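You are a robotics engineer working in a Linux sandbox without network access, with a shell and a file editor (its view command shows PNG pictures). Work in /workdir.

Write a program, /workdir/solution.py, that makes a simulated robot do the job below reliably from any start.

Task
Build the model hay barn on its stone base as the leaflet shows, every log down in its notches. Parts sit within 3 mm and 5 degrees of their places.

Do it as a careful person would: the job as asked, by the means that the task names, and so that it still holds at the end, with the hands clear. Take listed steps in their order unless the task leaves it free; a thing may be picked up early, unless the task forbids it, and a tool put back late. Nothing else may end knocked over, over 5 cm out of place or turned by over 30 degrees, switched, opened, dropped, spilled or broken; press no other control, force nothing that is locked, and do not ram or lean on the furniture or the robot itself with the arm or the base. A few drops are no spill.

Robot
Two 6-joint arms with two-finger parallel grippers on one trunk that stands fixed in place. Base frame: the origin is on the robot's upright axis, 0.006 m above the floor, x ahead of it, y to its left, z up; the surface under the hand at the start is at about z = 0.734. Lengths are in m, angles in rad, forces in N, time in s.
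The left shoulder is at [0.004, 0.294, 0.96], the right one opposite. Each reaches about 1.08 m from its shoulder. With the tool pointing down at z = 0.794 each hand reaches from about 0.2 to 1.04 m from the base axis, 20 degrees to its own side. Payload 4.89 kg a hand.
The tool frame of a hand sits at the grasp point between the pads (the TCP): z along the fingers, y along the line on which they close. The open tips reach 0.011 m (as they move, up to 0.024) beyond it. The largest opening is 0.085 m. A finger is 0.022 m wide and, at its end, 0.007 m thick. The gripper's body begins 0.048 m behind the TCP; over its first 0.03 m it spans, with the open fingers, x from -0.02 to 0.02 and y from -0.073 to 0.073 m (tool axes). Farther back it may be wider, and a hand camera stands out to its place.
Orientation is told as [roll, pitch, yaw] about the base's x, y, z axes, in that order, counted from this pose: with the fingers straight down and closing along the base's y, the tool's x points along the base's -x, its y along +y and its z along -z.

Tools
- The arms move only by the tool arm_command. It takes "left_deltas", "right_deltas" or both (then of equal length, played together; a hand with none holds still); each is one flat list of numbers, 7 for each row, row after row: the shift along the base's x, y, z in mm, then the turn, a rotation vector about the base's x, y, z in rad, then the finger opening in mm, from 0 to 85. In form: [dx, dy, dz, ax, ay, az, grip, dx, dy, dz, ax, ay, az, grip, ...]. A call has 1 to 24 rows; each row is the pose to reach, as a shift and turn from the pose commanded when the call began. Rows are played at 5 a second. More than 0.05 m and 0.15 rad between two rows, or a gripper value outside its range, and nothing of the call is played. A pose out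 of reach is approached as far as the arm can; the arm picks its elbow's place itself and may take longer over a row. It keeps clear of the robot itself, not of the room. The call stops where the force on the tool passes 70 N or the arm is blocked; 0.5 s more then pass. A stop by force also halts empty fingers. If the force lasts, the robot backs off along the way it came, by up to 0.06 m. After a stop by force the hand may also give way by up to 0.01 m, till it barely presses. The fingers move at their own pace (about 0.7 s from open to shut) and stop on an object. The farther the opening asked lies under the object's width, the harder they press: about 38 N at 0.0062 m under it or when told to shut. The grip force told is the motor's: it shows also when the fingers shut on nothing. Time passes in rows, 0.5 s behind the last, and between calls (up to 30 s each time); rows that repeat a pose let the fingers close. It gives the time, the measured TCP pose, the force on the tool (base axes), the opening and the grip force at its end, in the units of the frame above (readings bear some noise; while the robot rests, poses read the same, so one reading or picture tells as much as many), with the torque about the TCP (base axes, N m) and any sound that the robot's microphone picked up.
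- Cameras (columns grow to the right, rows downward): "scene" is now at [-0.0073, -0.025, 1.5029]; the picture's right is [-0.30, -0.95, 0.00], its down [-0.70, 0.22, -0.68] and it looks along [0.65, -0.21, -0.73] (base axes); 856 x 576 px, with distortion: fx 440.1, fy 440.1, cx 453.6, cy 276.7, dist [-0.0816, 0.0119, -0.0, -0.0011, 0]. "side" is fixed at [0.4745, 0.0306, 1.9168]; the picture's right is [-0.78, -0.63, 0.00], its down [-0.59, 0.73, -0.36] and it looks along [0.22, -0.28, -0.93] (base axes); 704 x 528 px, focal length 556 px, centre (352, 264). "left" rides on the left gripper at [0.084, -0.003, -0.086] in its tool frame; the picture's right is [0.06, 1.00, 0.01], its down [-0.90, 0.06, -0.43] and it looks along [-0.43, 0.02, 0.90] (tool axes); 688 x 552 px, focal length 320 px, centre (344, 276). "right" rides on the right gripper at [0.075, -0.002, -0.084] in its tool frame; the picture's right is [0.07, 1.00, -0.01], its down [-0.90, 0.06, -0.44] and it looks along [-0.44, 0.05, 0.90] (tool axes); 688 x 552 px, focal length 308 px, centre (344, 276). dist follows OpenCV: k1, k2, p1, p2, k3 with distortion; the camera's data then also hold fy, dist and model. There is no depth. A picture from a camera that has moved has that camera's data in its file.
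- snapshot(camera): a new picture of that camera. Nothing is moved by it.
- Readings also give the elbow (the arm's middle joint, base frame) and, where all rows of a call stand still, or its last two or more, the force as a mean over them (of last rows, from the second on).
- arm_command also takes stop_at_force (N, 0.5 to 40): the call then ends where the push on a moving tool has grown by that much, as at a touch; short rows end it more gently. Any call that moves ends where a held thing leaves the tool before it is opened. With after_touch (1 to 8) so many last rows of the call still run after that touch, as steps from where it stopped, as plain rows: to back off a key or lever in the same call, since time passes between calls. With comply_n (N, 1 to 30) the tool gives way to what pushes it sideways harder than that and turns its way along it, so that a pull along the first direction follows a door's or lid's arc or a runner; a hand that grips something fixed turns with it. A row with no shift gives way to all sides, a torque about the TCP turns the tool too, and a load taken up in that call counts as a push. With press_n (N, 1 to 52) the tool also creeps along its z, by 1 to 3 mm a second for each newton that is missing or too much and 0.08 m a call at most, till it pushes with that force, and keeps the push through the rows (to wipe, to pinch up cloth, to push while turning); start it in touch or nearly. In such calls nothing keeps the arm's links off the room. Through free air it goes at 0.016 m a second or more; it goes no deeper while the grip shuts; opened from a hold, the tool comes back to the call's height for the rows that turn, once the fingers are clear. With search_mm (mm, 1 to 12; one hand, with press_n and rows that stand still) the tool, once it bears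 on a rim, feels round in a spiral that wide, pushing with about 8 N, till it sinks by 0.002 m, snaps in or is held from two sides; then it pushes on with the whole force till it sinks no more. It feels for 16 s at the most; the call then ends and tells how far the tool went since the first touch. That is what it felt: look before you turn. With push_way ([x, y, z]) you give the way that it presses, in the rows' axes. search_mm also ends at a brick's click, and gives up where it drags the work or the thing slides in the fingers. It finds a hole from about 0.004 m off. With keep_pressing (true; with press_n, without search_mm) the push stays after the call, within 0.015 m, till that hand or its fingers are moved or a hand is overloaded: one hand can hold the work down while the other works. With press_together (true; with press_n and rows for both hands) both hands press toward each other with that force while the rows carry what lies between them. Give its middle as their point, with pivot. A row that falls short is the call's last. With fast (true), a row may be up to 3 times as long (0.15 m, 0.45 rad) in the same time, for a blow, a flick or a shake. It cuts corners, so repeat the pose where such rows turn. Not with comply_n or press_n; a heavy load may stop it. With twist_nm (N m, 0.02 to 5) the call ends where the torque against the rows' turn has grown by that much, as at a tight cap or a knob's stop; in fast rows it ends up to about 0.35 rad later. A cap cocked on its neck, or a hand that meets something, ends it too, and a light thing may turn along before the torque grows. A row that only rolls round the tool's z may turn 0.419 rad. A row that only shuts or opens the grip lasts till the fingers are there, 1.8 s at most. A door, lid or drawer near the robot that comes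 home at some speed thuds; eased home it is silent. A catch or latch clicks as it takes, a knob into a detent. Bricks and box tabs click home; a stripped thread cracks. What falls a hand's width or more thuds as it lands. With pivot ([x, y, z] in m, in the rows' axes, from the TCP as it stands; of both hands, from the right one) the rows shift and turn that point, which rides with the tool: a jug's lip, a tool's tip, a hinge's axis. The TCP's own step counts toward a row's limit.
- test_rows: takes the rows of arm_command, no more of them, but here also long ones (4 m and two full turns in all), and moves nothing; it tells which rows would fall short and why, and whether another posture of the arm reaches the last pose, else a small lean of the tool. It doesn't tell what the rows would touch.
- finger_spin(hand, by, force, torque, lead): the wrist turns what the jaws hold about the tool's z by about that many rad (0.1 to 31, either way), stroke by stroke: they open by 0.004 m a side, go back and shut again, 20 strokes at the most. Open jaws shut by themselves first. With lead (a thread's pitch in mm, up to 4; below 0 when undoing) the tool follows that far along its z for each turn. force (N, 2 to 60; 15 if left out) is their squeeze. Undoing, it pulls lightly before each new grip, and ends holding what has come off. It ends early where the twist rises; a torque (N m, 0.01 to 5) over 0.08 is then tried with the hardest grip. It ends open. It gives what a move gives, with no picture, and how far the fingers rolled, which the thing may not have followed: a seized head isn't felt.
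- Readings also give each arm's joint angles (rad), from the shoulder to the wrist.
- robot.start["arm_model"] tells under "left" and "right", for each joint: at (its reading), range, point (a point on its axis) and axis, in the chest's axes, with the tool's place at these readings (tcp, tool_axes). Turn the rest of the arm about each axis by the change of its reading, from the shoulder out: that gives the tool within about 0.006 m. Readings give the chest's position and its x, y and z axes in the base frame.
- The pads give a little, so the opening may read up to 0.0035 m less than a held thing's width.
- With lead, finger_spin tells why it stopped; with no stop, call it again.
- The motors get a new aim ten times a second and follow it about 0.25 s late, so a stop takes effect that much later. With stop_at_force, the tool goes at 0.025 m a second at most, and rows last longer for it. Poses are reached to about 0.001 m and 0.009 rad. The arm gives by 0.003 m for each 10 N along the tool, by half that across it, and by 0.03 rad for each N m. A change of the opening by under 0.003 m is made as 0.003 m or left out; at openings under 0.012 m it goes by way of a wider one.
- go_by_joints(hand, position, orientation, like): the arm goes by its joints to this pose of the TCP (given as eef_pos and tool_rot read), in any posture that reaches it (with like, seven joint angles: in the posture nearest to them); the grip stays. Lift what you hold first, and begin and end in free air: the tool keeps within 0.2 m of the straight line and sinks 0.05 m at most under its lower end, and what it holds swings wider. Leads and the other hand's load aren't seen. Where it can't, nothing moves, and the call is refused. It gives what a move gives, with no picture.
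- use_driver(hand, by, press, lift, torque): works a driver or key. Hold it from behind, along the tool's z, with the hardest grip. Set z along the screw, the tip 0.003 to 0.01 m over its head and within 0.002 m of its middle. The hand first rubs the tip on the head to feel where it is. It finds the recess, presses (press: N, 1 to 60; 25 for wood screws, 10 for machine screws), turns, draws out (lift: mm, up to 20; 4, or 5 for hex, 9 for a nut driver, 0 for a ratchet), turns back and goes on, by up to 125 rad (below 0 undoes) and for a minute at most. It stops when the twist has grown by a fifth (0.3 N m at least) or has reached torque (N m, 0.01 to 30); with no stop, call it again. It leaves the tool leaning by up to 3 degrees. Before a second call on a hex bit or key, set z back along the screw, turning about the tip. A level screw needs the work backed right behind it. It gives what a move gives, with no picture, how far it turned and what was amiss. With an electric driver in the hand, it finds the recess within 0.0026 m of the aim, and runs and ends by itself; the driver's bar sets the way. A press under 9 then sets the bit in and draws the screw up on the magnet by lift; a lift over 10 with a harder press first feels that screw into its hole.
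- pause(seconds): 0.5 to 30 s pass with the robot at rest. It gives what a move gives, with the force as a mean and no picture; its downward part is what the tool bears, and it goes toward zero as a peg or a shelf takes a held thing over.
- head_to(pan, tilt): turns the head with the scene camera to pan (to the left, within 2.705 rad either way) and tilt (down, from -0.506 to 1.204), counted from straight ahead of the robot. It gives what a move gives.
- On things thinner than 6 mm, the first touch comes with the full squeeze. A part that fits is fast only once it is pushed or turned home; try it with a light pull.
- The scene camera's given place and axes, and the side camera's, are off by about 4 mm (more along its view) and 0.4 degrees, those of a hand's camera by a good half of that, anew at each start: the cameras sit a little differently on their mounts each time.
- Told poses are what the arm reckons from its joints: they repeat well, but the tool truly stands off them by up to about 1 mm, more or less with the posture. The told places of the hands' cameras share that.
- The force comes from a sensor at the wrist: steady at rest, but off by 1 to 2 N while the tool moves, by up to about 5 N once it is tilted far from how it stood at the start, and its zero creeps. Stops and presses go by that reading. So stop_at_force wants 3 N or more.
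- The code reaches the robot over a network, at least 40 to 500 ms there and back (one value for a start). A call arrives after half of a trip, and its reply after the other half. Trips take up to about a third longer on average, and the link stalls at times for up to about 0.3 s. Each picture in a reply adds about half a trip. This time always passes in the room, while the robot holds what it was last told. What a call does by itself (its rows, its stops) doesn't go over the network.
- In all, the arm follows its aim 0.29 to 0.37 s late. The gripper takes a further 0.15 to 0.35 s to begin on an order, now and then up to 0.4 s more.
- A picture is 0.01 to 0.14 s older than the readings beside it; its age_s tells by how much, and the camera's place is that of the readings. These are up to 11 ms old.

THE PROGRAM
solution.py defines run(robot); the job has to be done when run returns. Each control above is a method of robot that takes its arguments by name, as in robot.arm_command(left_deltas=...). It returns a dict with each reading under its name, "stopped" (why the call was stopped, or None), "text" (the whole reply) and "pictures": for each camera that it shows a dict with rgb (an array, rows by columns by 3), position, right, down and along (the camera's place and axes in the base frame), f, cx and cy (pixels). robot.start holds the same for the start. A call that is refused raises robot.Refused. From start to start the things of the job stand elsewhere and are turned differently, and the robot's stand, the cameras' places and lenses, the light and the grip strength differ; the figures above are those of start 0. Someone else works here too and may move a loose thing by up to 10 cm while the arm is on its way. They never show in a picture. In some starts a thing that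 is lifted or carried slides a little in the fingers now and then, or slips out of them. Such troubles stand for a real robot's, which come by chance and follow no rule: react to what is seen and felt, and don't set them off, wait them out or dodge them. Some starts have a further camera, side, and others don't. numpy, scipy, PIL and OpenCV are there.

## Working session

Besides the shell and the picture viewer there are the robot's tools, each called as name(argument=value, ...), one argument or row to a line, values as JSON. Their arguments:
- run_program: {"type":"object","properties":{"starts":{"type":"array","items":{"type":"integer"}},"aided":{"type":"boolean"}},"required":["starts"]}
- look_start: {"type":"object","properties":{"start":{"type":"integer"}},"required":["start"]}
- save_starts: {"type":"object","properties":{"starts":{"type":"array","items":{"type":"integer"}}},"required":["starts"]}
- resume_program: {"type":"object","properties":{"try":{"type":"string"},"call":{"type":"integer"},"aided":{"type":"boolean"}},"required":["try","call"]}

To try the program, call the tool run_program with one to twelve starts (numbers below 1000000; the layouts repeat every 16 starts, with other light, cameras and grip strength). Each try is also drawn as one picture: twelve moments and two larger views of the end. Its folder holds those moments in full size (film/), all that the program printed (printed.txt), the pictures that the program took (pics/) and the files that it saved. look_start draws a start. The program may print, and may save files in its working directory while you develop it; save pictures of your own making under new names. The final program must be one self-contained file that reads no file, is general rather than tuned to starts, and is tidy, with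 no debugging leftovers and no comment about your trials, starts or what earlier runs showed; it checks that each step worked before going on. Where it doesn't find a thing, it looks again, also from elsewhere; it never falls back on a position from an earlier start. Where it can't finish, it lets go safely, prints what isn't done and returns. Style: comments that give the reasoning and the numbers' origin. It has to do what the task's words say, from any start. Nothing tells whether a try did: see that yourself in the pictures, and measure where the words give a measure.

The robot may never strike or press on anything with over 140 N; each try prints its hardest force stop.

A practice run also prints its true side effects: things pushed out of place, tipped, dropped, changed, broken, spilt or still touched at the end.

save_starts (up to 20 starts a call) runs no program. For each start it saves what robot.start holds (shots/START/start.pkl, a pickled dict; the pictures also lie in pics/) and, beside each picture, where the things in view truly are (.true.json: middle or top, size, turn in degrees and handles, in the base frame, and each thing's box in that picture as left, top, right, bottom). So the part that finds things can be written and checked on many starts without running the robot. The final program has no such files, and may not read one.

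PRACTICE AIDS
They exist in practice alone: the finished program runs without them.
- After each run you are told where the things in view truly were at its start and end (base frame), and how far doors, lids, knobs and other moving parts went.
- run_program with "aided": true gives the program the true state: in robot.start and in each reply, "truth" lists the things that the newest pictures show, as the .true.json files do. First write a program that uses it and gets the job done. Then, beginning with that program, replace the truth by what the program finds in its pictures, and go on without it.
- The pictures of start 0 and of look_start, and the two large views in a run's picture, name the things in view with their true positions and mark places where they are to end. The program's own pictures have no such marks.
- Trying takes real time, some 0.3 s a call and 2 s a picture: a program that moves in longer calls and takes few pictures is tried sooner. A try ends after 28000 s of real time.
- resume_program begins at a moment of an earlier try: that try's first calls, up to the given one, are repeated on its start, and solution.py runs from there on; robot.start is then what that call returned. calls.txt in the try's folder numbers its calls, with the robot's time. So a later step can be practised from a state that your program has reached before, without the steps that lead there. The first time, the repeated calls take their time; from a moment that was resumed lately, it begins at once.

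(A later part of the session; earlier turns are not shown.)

View /workdir/v/a.png

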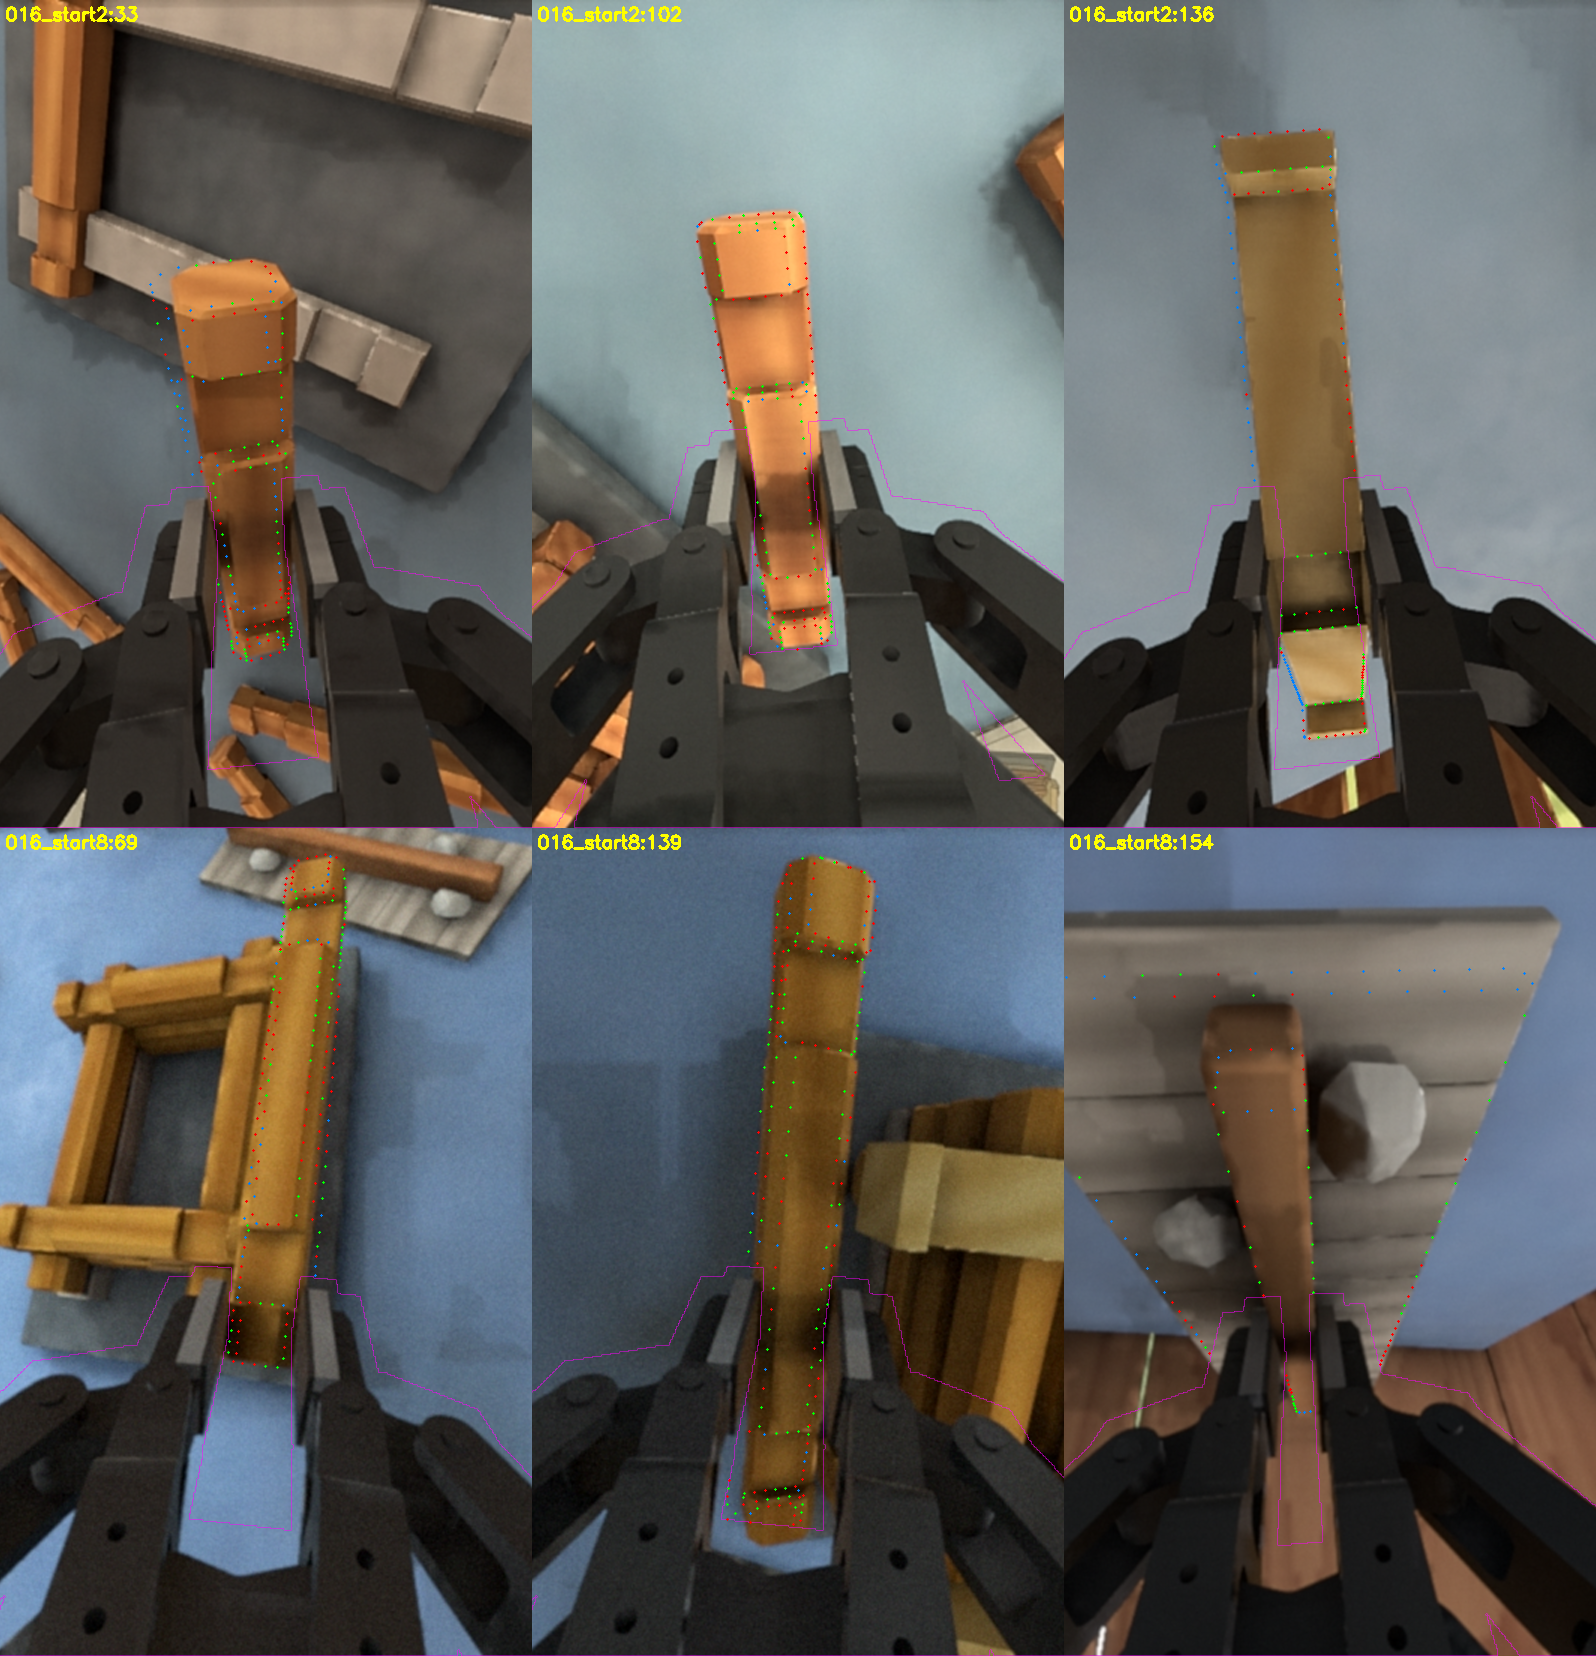

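```bash
cd /workdir && wc -l src/*.py dev/*.py | tail -50 && cat src/10_geometry.py src/20_vision.py
```

```text
   311 src/10_geometry.py
   266 src/20_vision.py
   171 src/30_arm.py
   351 src/40_table.py
   328 src/50_plan.py
   497 src/60_job.py
    56 dev/dv.py
     5 dev/ed.py
    15 dev/lean.py
    16 dev/mklay.py
    46 dev/plan.py
    26 dev/rect.py
    11 dev/show.py
    20 dev/slip.py
    14 dev/t1.py
    18 dev/t10.py
    35 dev/t11.py
    11 dev/t12.py
    24 dev/t13.py
    12 dev/t14.py
    14 dev/t15.py
    26 dev/t16.py
    41 dev/t17.py
     9 dev/t18.py
    27 dev/t19.py
    19 dev/t2.py
    25 dev/t20.py
    15 dev/t21.py
    23 dev/t22.py
    10 dev/t23.py
    15 dev/t24.py
    16 dev/t25.py
    26 dev/t3.py
    31 dev/t4.py
    22 dev/t5.py
    28 dev/t6.py
    32 dev/t7.py
    19 dev/t8.py
    17 dev/t9.py
    41 dev/wrap.py
    38 dev/x1.py
     7 dev/x2.py
    11 dev/x_cal.py
    11 dev/x_slide.py
    24 dev/xlib.py
  2780 total
import itertools
from collections import Counter
from contextlib import suppress
from functools import cached_property, lru_cache

import cv2
import numpy as np
from numpy.linalg import inv, norm
from scipy.ndimage import gaussian_filter1d
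from scipy.signal import find_peaks
from scipy.spatial import ConvexHull, cKDTree
from scipy.spatial.transform import Rotation

X, Y, Z = np.eye(3)
SAME = np.eye(4)
DEG = np.pi / 180


# --------------------------------------------------------------------------
# Poses and solids.  Lengths are in mm, angles in rad, poses 4 x 4 matrices.
# --------------------------------------------------------------------------

def pose(place=(0, 0, 0), turn=(0, 0, 0)):
    """The pose with this origin and this rotation vector."""
    T = np.eye(4)
    T[:3, :3] = cv2.Rodrigues(np.asarray(turn, float))[0]
    T[:3, 3] = place
    return T


def turned(axis, angle):
    return pose(turn=axis * angle)


def raised(T, height):
    return pose(Z * height) @ T


def apply(T, points):
    return points @ T[:3, :3].T + T[:3, 3]


def turn_between(A, B):
    """Rotation vector (base axes) that turns pose A into pose B."""
    return Rotation.from_matrix(B[:3, :3] @ A[:3, :3].T).as_rotvec()


def unit(v):
    return v / (norm(v, axis=-1, keepdims=True) + 1e-12)


def along(place, direction):
    """The pose at this place with x along this direction and y level."""
    T, across = pose(place), unit(np.cross(Z, direction))
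    T[:3, :3] = np.column_stack([direction, across, np.cross(direction, across)])
    return T


def level(T):
    return along(T[:3, 3], unit(T[:3, 0] * (1, 1, 0)))


class Convex:
    """The convex hull of some corners, with its faces' planes and its plain edges.
    Its warmth is its colour on the scale that View uses."""

    def __init__(self, corners, warmth=1.0):
        self.corners, self.warmth = np.array(corners, float), warmth
        hull = ConvexHull(self.corners)
        self.faces = np.unique(hull.equations.round(5) + 0.0, axis=0)
        normals = hull.equations[:, :3]
        self.edges = [np.delete(hull.simplices[i], k)
                      for (i, k), j in np.ndenumerate(hull.neighbors)
                      if i < j and normals[i] @ normals[j] < np.cos(20 * DEG)]


def prism(axis, ends, polygon, warmth=1.0):
    """A convex polygon drawn out along the x, y or z axis (0, 1, 2)."""
    return Convex(np.vstack([np.insert(np.array(polygon, float), axis, end, axis=1)
                             for end in ends]), warmth)


def block(xs, ys, zs, warmth=1.0):
    return Convex(list(itertools.product(xs, ys, zs)), warmth)


class Shape:
    """A union of convex solids, with sample points along the edges that the union really has."""

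    def __init__(self, name, solids, spacing=3.0):
        self.name, self.solids = name, solids
        most = max(len(s.faces) for s in solids)
        self.faces = np.array([np.resize(s.faces, (most, 4)) for s in solids])
        self.corners = np.vstack([s.corners for s in solids])
        self.low, self.high = self.corners.min(0), self.corners.max(0)
        self.middle = (self.low + self.high) / 2
        self.radius = norm(self.high - self.middle)
        self.half_length = self.high[0]
        points, tangents = [], []
        for solid in solids:
            for a, b in solid.corners[np.array(solid.edges)]:
                # Long edges get fewer samples per mm: the short ones alone fix a log lengthwise.
                length = norm(b - a)
                n = int(min(length, 20 + length / 3) / spacing)
                points.append(a + np.outer((np.arange(n) + 0.5) / n, b - a))
                tangents.append(np.tile(unit(b - a), (n, 1)))
        points, tangents = np.vstack(points), np.vstack(tangents)
        # A small ring round a seam lies half in the solid; round a true edge it doesn't.
        u = unit(np.cross(tangents, [0.31, 0.57, 0.76]))
        angles = np.arange(48) * np.pi / 24
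        ring = (u[:, None] * np.cos(angles)[:, None]
                + np.cross(tangents, u)[:, None] * np.sin(angles)[:, None])
        inside = self.distance((points[:, None] + 0.1 * ring).reshape(-1, 3)).reshape(-1, 48) < 1e-4
        share = inside.mean(1)
        keep = (abs(share - 0.5) > 0.07) & (share < 0.95)
        for _, twin in cKDTree(points).query_pairs(0.3):
            keep[twin] = False
        self.points, self.tangents = points[keep], tangents[keep]
        self.inward = unit((ring * inside[..., None]).sum(1))[keep]
        self.half_wedge = np.pi * share[keep]

    def distance(self, points):
        """How far points lie outside (a little too low near corners); negative inside."""
        heights = points @ self.faces[..., :3].reshape(-1, 3).T + self.faces[..., 3].ravel()
        return heights.reshape(len(points), *self.faces.shape[:2]).max(2).min(1)

    def hides(self, eye, points):
        """Which points the solid hides from the eye (all in the shape's own frame)."""
        hidden = np.zeros(len(points), bool)
        rays = points - eye + 1e-9
        a, b = (self.low - eye) / rays, (self.high - eye) / rays
        near = np.flatnonzero(np.minimum(a, b).max(1) < np.minimum(np.maximum(a, b).min(1), 1))
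        if len(near):
            # Shrunk by 0.1 mm, so that a face doesn't hide its own edges.
            height = self.faces[..., :3] @ eye + self.faces[..., 3] + 0.1
            slope = (rays[near] @ self.faces[..., :3].reshape(-1, 3).T).reshape(-1, *height.shape)
            t = -height / (slope + 1e-12)
            enter = np.where(slope < 0, t, 0).max(2)
            leave = np.where(slope >= 0, t, 1).min(2)
            hidden[near] = (enter < leave).any(1)
        return hidden


class Wires:
    """Bare straight edges, which can be fitted to a picture like a Shape."""

    def __init__(self, segments):
        a, b = np.array(segments, float).transpose(1, 0, 2)
        self.points = np.vstack([a + t * (b - a) for t in np.arange(0.05, 1, 0.1)])
        self.tangents = np.tile(unit(b - a), (10, 1))
        self.inward, self.half_wedge = 0 * self.points, np.zeros(len(self.points))

    def hides(self, eye, points):
        return np.zeros(len(points), bool)


# --------------------------------------------------------------------------
# The kit.  Sizes are measured on the parts.  Each part has x along its length
# and z = 0 at its underside, and looks the same after half a turn about z.
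# --------------------------------------------------------------------------

LOG, CHAMFER = 22.0, 4.0          # a log's width and height, and what is cut off its long edges
NOTCH_WIDTH, NOTCH_DEPTH = 22.9, 5.35
BEVEL_WIDTH, BEVEL_DEPTH = 1.0, 1.7   # at the rim of a log's or a sill's notch
END_WALL, SIDE_WALL = 66.0, 44.0  # the walls' middle lines, from the barn's middle
PLATE_TOP, SILL_TOP = 15.8, 32.2
GABLE_TOP, HOOK_HEIGHT = 44.2, 9.0
ROOF_SLOPE = 22 * DEG
EAVE = np.array([85.0, 14.3])     # on a gable: the corner between its slope and its hook
BOARD_TOP, POLE_TOP, POLE_WIDTH, PANEL_WIDTH = 6.0, 19.6, 12.0, 76.0
SLATE, GREY, PALE_WOOD = 0.2, 0.42, 0.76   # warmth, where the table has 0 and a log 1


def notched_bar(half_length, notch):
    """The stretches of a bar along x: (full ones, notched ones)."""
    inner, outer = notch - NOTCH_WIDTH / 2, notch + NOTCH_WIDTH / 2
    return ([(-half_length, -outer), (-inner, inner), (outer, half_length)],
            [(-outer, -inner), (inner, outer)])


def log_shape(name, length, notch):
    def octagon(x, sunk, cut):
        w, h = LOG / 2, LOG / 2 - sunk
        return [(x, i * y, LOG / 2 + j * z) for i in (-1, 1) for j in (-1, 1)
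                for y, z in ((w, h - cut), (w - cut, h))]

    full, necks = notched_bar(length / 2, notch)
    bodies = [Convex(octagon(a, BEVEL_DEPTH, CHAMFER) + octagon(a + BEVEL_WIDTH, 0, CHAMFER)
                     + octagon(b - BEVEL_WIDTH, 0, CHAMFER) + octagon(b, BEVEL_DEPTH, CHAMFER))
              for a, b in full]
    return Shape(name, bodies + [Convex(octagon(a, NOTCH_DEPTH, 1) + octagon(b, NOTCH_DEPTH, 1))
                                 for a, b in necks])


def gable_height(x):
    return min(EAVE[1] + (EAVE[0] - abs(x)) * np.tan(ROOF_SLOPE), GABLE_TOP)


def gable_shape():
    n, h = NOTCH_WIDTH / 2, LOG / 2
    up = np.array([np.sin(ROOF_SLOPE), np.cos(ROOF_SLOPE)])
    stretches = [(n, SIDE_WALL - n, 0), (SIDE_WALL - n, SIDE_WALL + n, NOTCH_DEPTH),
                 (SIDE_WALL + n, EAVE[0], 0)]
    half = [[(a, foot), (b, foot), (b, gable_height(b)), (a, gable_height(a))] for a, b, foot in stretches]
    half.append([(EAVE[0], 0), (95, 0), (95, gable_height(95) + HOOK_HEIGHT / up[1]),
                 EAVE + HOOK_HEIGHT * up, EAVE])
    return Shape("gable", [block((-n, n), (-h, h), (0, GABLE_TOP - NOTCH_DEPTH), PALE_WOOD)]
                 + [prism(1, (-h, h), np.array(p) * (side, 1), PALE_WOOD)
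                    for p in half for side in (-1, 1)])


def panel_shape():
    w, p = PANEL_WIDTH / 2, POLE_WIDTH / 2
    return Shape("roof panel", [block((-107.5, 107.5), (-w, w), (0, BOARD_TOP), GREY),
                                block((-100, 100), (-p, p), (BOARD_TOP, POLE_TOP))])


def base_shape():
    def tapered(xs, ys, levels, warmth):
        """A block that is drawn in on all sides by so much at each height."""
        return Convex([(x, y, z) for z, inset in levels for x in (xs[0] + inset, xs[1] - inset)
                       for y in (ys[0] + inset, ys[1] - inset)], warmth)

    full, notches = notched_bar(95, END_WALL)
    # The plate's rim is rounded.  The edge is put where a camera above it sees the outline.
    solids = [tapered((-125, 125), (-90, 90), [(1, 0.5), (14.1, 0.3), (PLATE_TOP, 10)], SLATE)]
    for y in (-SIDE_WALL, SIDE_WALL):
        ys, foot = (y - LOG / 2, y + LOG / 2), (PLATE_TOP, 0)
        solids += [tapered(xs, ys, [foot, (SILL_TOP - BEVEL_DEPTH, 0), (SILL_TOP, BEVEL_WIDTH)], GREY) for xs in full]
        solids += [tapered(xs, ys, [foot, (SILL_TOP - NOTCH_DEPTH, 0.7)], GREY) for xs in np.add(notches, (-0.7, 0.7))]
    return Shape("stone base", solids)


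SHORT = log_shape("short log", 140, SIDE_WALL)
LONG = log_shape("long log", 190, END_WALL)
GABLE, PANEL, BASE = gable_shape(), panel_shape(), base_shape()
LOGS = SHORT, LONG
HALF_TURN = turned(Z, np.pi)


def rolled(shape, angle):
    """A turn of a part about its own long axis."""
    return pose(shape.middle) @ turned(X, angle) @ pose(-shape.middle)


def alike(shape, T=SAME):
    """The poses in which a part looks as it does at T.  A log is notched above and below."""
    poses = [T, T @ HALF_TURN]
    return poses + [P @ rolled(shape, np.pi) for P in poses if shape in LOGS]


def leaflet():
    """The leaflet's steps in their order: (shape, its seats in the barn's frame).
    Each course sinks into the one below by the depth of both their notches."""
    def pair(T):
        return [T, HALF_TURN @ T]

    steps, top = [], SILL_TOP
    for shape in [SHORT, LONG] * 3 + [GABLE]:
        z = top - 2 * NOTCH_DEPTH
        steps.append((shape, pair(pose((0, SIDE_WALL, z)) if shape is LONG
                                  else pose((END_WALL, 0, z), Z * np.pi / 2))))
        top = z + shape.high[2]
    steps.append((LONG, [pose(Z * (top - 2 * NOTCH_DEPTH))]))
    # A panel lies on the gables' slopes with its lower edge against their hooks.
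    eave = pose((0, EAVE[0], z + EAVE[1]), -X * ROOF_SLOPE)
    return steps + [(PANEL, pair(eave @ pose(-Y * PANEL_WIDTH / 2)))]


STEPS = leaflet()
KIT = Counter(shape for shape, seats in STEPS for _ in seats)


def tip_reach(opening):
    """How far the fingertips stand out beyond the TCP (felt on a table top)."""
    return float(np.interp(opening, [12, 22, 30, 40, 60, 85], [24.5, 24.2, 23.7, 22.5, 19, 11]))


@lru_cache(maxsize=None)
def hand_shape(opening):
    """The gripper with its camera and wrist in the tool frame, from its outline in pictures."""
    gap, tip = opening / 2, tip_reach(opening)
    elbow = 62 + opening / 8
    solids = [block((-16, 16), (-42, 42), (-100, -66)), block((-16, 16), (-24, 24), (-66, -48)),
              block((-38, 38), (-38, 38), (-200, -98)), block((-56, -28), (-18, 18), (-120, -80)),
              block((55, 102), (-18, 18), (-125, -82)), block((-52, 52), (-52, 52), (-300, -190))]
    for s in (-1, 1):
        def across(points):
            return np.array(points) * (s, 1)
        solids += [
            block((-11, 11), (s * gap, s * (gap + 7.5)), (tip - 7, tip)),
            block((-11, 11), (s * gap, s * (gap + 13.5)), (tip - 39, tip - 7)),
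            prism(0, (-14, 14), across([(gap, tip - 39), (gap + 14, tip - 39), (gap + 30, tip - 46),
                                      (gap + 32, tip - 60), (gap, tip - 60)])),
            prism(0, (-20, 20), across([(gap, tip - 60), (gap + 14, tip - 60), (20, -84), (6, -84)])),
            prism(0, (-12, 12), across([(gap + 18, tip - 50), (gap + 30, tip - 46),
                                      (elbow, tip - 97), (elbow - 12, tip - 103)]))]
    return Shape("hand", solids, spacing=4.0)


def pad_edges(opening):
    """What a hand's camera sees of its two pads: the light strip on the near side
    (three edges), and the far edge and the tip of the gripping face."""
    gap, tip = opening / 2, tip_reach(opening)
    root = tip - 37.5
    one = np.array([[(11, gap + 1.3, root), (11, gap + 1.3, tip - 4)],
                    [(11, gap + 6.5, root), (11, gap + 6.5, tip - 8)],
                    [(11, gap + 1.8, root), (11, gap + 6.0, root)],
                    [(-11, gap, root), (-11, gap, tip - 4)],
                    [(-7, gap, tip), (7, gap, tip)]])
    return Wires(np.vstack([one, one * (1, -1, 1)]))


# --------------------------------------------------------------------------
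# Pictures, and fitting a shape's edges to them
# --------------------------------------------------------------------------

def camera_pose(picture):
    T = pose(np.asarray(picture["position"]) * 1000)
    axes = np.column_stack([picture[k] for k in ("right", "down", "along")])
    T[:3, :3] = Rotation.from_matrix(axes).as_matrix()
    return T


def sample(image, pixels):
    """The image at sub-pixel places (an array of shape rows x columns x 2)."""
    return cv2.remap(image, pixels.astype(np.float32), None, cv2.INTER_LINEAR,
                     borderMode=cv2.BORDER_REPLICATE)


def grown(mask, pixels):
    return cv2.dilate(mask.astype(np.uint8), np.ones((2 * pixels + 1,) * 2, np.uint8)) > 0


def largest_patch(mask):
    count, labels, stats, _ = cv2.connectedComponentsWithStats(mask.astype(np.uint8))
    return labels == 1 + stats[1:, cv2.CC_STAT_AREA].argmax() if count > 1 else mask


class View:
    """A picture with its camera's pose; `clear` marks what the hand itself doesn't cover."""

    def __init__(self, picture, camera, colours=((1, 1, 1), 0.33), tool=None, opening=85):
        self.picture, self.camera, self.tool, self.eye = picture, camera, tool, camera[:3, 3]
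        table_colour, log_warmth = colours
        self.rgb = (picture["rgb"] * np.mean(table_colour) / table_colour).astype(np.float32)
        soft = cv2.GaussianBlur(self.rgb, (0, 0), 0.8)
        self.light = soft.mean(2)
        # Red minus blue over brightness hardly changes in shade.  It is scaled
        # to 0 on the blue table and 1 on a log, whatever the light and the camera.
        self.warmth = (soft[..., 0] - soft[..., 2]) / (3 * self.light + 20) / float(log_warmth)
        self.clear = np.ones(self.light.shape, bool)
        if tool is not None:
            self.clear = ~grown(self.paint([(hand_shape(round(opening)), tool)]) > 0, 3)

    @cached_property
    def gradients(self):
        soft = cv2.GaussianBlur(self.rgb, (0, 0), 1.2)
        scale = 0.4 * soft.mean(2, keepdims=True) + 12
        return [cv2.Sobel(soft, cv2.CV_32F, *order) / scale for order in ((1, 0), (0, 1))]

    def colours(self, cells):
        """The table's colour and the logs' warmth in this camera, from a grid of
        points on the table top: most show the bare table, the warmest show logs."""
        pixels = self.project(cells)
        rgb = sample(cv2.blur(self.picture["rgb"], (3, 3)), pixels)[self.shows(pixels)].astype(float)
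        coolness = rgb[:, 2] / (rgb[:, 0] + 5)
        table = np.median(rgb[coolness >= np.percentile(coolness, 35)], axis=0)
        rgb *= table.mean() / table
        warmth = (rgb[:, 0] - rgb[:, 2]) / (rgb.sum(1) + 20)
        wood = warmth[warmth > 0.2]
        return table, np.percentile(wood, 70) if len(wood) > 200 else 0.33

    def project(self, points):
        """Pixels of base-frame points; those behind the camera land far outside."""
        p = self.picture
        q = (points - self.eye) @ self.camera[:3, :3]
        x, y = np.moveaxis(q[..., :2] / np.maximum(q[..., 2:], 1.0), -1, 0)
        if p.get("dist") is not None:
            k1, k2, p1, p2, k3 = p["dist"]
            r2 = np.minimum(x * x + y * y, 3.0)
            k = 1 + r2 * (k1 + r2 * (k2 + r2 * k3))
            x, y = (x * k + 2 * p1 * x * y + p2 * (r2 + 2 * x * x),
                    y * k + 2 * p2 * x * y + p1 * (r2 + 2 * y * y))
        return np.stack([p["cx"] - 0.5 + p["f"] * x, p["cy"] - 0.5 + p.get("fy", p["f"]) * y], -1)

    def shows(self, pixels, border=4):
        rows, columns = self.clear.shape
        u, v = np.moveaxis(np.rint(pixels).astype(int), -1, 0)
        inside = (u >= border) & (u < columns - border) & (v >= border) & (v < rows - border)
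        return inside & self.clear[v.clip(0, rows - 1), u.clip(0, columns - 1)]

    def paint(self, things):
        """The warmth that these (shape, pose) pairs would give each pixel, seen from above."""
        image = np.zeros_like(self.light)
        solids = [(apply(T, solid.corners), solid.warmth) for shape, T in things for solid in shape.solids]
        for corners, warmth in sorted(solids, key=lambda solid: solid[0][:, 2].mean()):
            if ((corners - self.eye) @ self.camera[:3, 2] > 5).all():
                hull = cv2.convexHull(np.rint(self.project(corners) * 8).astype(np.int32))
                cv2.fillConvexPoly(image, hull, warmth, shift=3)
        return image

    def edges(self, shape, T, others=()):
        """The shape's edge samples in sight: their indices, pixels, image normals
        (pointing out of the solid) and whether the solid ends there as seen from here."""
        world = apply(T, shape.points)
        index = np.flatnonzero(self.shows(self.project(world)))
        for solid, place in [(shape, T), *others]:
            back = inv(place)
            index = index[~solid.hides(apply(back, self.eye), apply(back, world[index]))]
        world = world[index]
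        tangent, inward = shape.tangents[index] @ T[:3, :3].T, shape.inward[index] @ T[:3, :3].T
        pixels = self.project(world)
        normals = unit((self.project(world + tangent) - pixels)[:, ::-1] * (1, -1))
        normals *= np.where(((self.project(world + inward) - pixels) * normals).sum(1) > 0, -1, 1)[:, None]
        sideways = abs((unit(np.cross(world - self.eye, tangent)) * inward).sum(1))
        wedge = shape.half_wedge[index]
        rim = (wedge < np.pi / 2) & (sideways > np.sin(wedge - 0.04))
        # Edges under 3 px apart melt into one in the picture; the rim is then the one that shows.
        keep = np.ones(len(index), bool)
        if len(index) > 1:
            i, j = cKDTree(pixels).query_pairs(12, output_type="ndarray").T
            melt = ((abs(((pixels[i] - pixels[j]) * normals[i]).sum(1)) < 3)
                    & (abs((normals[i] * normals[j]).sum(1)) > 0.95)
                    & (norm(np.cross(world[i] - world[j], tangent[i]), axis=1) > 0.5))
            keep[np.concatenate([i[melt], j[melt]])] = False
        keep |= rim
        return index[keep], pixels[keep], normals[keep], rim[keep]

    def match(self, shape, T, reach, others=(), by_colour=False):
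        """Search `reach` pixels to each side of the shape's edges for the picture's edges.
        by_colour looks only for the warm-to-cool step at the rim, which shadows can't fake."""
        index, pixels, normals, rim = self.edges(shape, T, others)
        if by_colour:
            index, pixels, normals = index[rim], pixels[rim], normals[rim]
        if not len(index):
            return Match(self, np.zeros((0, 3)), np.zeros((0, 2)), np.zeros(0), np.zeros(0))
        steps = np.arange(-reach - 1, reach + 1.1, 0.5)
        line = pixels[:, None] + normals[:, None] * steps[:, None]
        along = (normals[:, ::-1] * (1, -1))[:, None]
        image = self.warmth if by_colour else self.rgb
        profile = np.mean([sample(image, line + k * along) for k in (-2, -1, 0, 1, 2)], 0)
        change = profile[:, :-2] - profile[:, 2:]
        # Scaled so that 1 is a plain edge, about ten times the cameras' grain.
        if by_colour:
            strength = np.maximum(change, 0) / 0.03
        else:
            strength = norm(change, axis=2) / (0.12 * profile.mean((1, 2))[:, None] + 4)
        left, mid, right = strength[:, :-2], strength[:, 1:-1], strength[:, 2:]
        steps = steps[2:-2]
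        peaks = np.where((mid >= left) & (mid > right), mid, 0)
        best = np.arange(len(index)), (peaks * np.exp(-(steps / reach) ** 2)).argmax(1)
        bend = np.maximum(2 * mid[best] - left[best] - right[best], 1e-6)
        offset = steps[best[1]] + (0.25 * (right[best] - left[best]) / bend).clip(-0.25, 0.25)
        weight = ((peaks[best] - 0.15) / 0.85).clip(0, 1)
        return Match(self, shape.points[index], normals, (pixels * normals).sum(1) + offset, weight)


class Match:
    """Edge samples of a shape, and the lines in one picture on which they were found."""

    def __init__(self, view, points, normals, levels, weight):
        self.view, self.points, self.normals = view, points, normals
        self.levels, self.weight = levels, weight

    def misses(self, T):
        return (self.view.project(apply(T, self.points)) * self.normals).sum(1) - self.levels


def solve(misses, weight, spread, cutoff, start=None):
    """Robust least squares for parameters that are known beforehand to within `spread`.
    Misses of over `cutoff` pixels count as the wrong edge."""
    spread = np.asarray(spread, float)
    x = np.zeros(len(spread)) if start is None else start / spread
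    for _ in range(3):
        r = misses(x * spread)
        J = np.column_stack([(misses((x + 1e-3 * e) * spread) - r) * 1e3 for e in np.eye(len(x))])
        # Neighbouring samples err alike, so each counts as if it were good to only 1 px.
        w = weight * np.maximum(1 - (r / cutoff) ** 2, 0) ** 2
        x = x - np.linalg.solve(J.T @ (J * w[:, None]) + np.eye(len(x)), J.T @ (w * r) + x)
    return x * spread


def nudged(T, x):
    return T @ pose(x[:3], x[3:6])


def fit(views, pieces, T, spread, others=(), colour_reach=(), reach=(3, 2)):
    """Fit the pose T of a rigid group of (shape, pose in the group) to the views.
    `spread` tells how well T is known: along and about its own x, y and z.
    Returns the pose and the share of the edges in sight that the pictures bear out."""
    x, support = np.zeros(6), 0.0
    for r, by_colour in [(r, True) for r in colour_reach] + [(r, False) for r in reach]:
        placed = [(shape, nudged(T, x) @ inner) for shape, inner in pieces]
        found = [(view.match(*placed[i], r, [*others, *placed[:i], *placed[i + 1:]], by_colour), inner)
                 for view in views for i, (_, inner) in enumerate(pieces)]
        weight = np.concatenate([m.weight for m, _ in found])
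        if len(weight) < 15:
            return T, 0.0

        def misses(x):
            moved = nudged(T, x)
            return np.concatenate([m.misses(moved @ inner) for m, inner in found])

        x = solve(misses, weight, spread, 1.2 * r if by_colour else 0.8 * r, x)
        support = float(np.mean((abs(misses(x)) < 0.9) * np.minimum(4 * weight, 1)))
    return nudged(T, x), support


def best_of(view, pieces, T, moves, others=()):
    """Of the poses T @ move, the one whose edges lie best on the picture's.  This coarse
    search keeps `fit` from settling on a neighbouring, parallel edge."""
    du, dv = view.gradients
    poses = T @ moves
    placed = [(shape, T @ inner) for shape, inner in pieces]
    score = np.zeros(len(poses))
    for i, (shape, inner) in enumerate(pieces):
        index, _, normals, _ = view.edges(*placed[i], [*others, *placed[:i], *placed[i + 1:]])
        points = apply(inner, shape.points[index])
        for first in range(0, len(poses) if len(index) else 0, 2000):
            batch = poses[first:first + 2000]
            pixels = view.project(points @ batch[:, :3, :3].transpose(0, 2, 1) + batch[:, None, :3, 3])
            across = sample(du, pixels) * normals[:, :1] + sample(dv, pixels) * normals[:, 1:]
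            score[first:first + 2000] += (np.tanh(norm(across, axis=2)) * view.shows(pixels)).sum(1)
    return poses[score.argmax()]


@lru_cache(maxsize=None)
def grid(*ranges):
    """Small moves along and about x, y and z, each range given as (farthest, step)."""
    axes = [np.arange(-far, far + step / 2, step) for far, step in ranges]
    x = np.array(list(itertools.product(*axes, *[[0.0]] * (6 - len(axes)))))
    moves = np.tile(SAME, (len(x), 1, 1))
    moves[:, :3, 3], moves[:, :3, :3] = x[:, :3], Rotation.from_rotvec(x[:, 3:]).as_matrix()
    return moves


FIXED = (0, 1)   # a range of grid that doesn't move


def likeliest(view, found, others):
    """Of several (support, shape, pose) fitted to one place, the one that explains the picture best.
    They may have much the same edges, as a log on its side and one that is the right way up do,
    so it also counts which of them has the right colours where they differ."""
    images = [view.paint([*others, entry[1:]]) for entry in found]
    differ = view.clear & ~grown(np.ptp(images, axis=0) == 0, 1)
    size = 50 + np.count_nonzero(view.paint([found[0][1:]]) * view.clear)
    misfits = [abs(image - view.warmth.clip(0, 1))[differ].sum() / size for image in images]
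    return found[np.argmax([entry[0] - 2 * misfit for entry, misfit in zip(found, misfits)])]


def wood_surface(views, floor):
    """Depth from pictures taken side by side.  Along each ray from the first camera to a
    grid on the table, the wood lies at the height where all pictures show the same grain.
    Returns these points on a grid twice as fine, and which of them are in sight and wooden."""
    def finer(array):
        return cv2.resize(array.astype(np.float32), None, fx=2, fy=2)

    def grain(view):
        # Without the broad changes of light, since the arm's shadow moves between the pictures.
        light = np.log(view.light + 10)
        return np.dstack([light - cv2.GaussianBlur(light, (0, 0), 4), 0.15 * view.warmth, view.clear])

    first = views[0]
    rise = (first.eye - floor) / (first.eye - floor)[..., 2:]
    pixels = finer(first.project(floor))
    reference, grains = sample(grain(first), pixels), [grain(view) for view in views[1:]]
    heights, costs = np.arange(0, 200, 2.0), []
    for height in heights:
        misfits = [abs(sample(image, finer(view.project(floor + height * rise))) - reference).sum(2)
                   for view, image in zip(views[1:], grains)]
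        misfits = [cv2.GaussianBlur(np.minimum(misfit, 0.1), (0, 0), 2.2) for misfit in misfits]
        # The worst picture is left out: in it the place may be hidden.
        costs.append(np.sum(misfits, 0) - np.max(misfits, 0))
    wooden = sample(first.warmth, pixels) > (SLATE + GREY) / 2
    points = finer(floor) + finer(rise) * (wooden * heights[np.argmin(costs, 0)])[..., None]
    return points, first.shows(pixels), wooden
```

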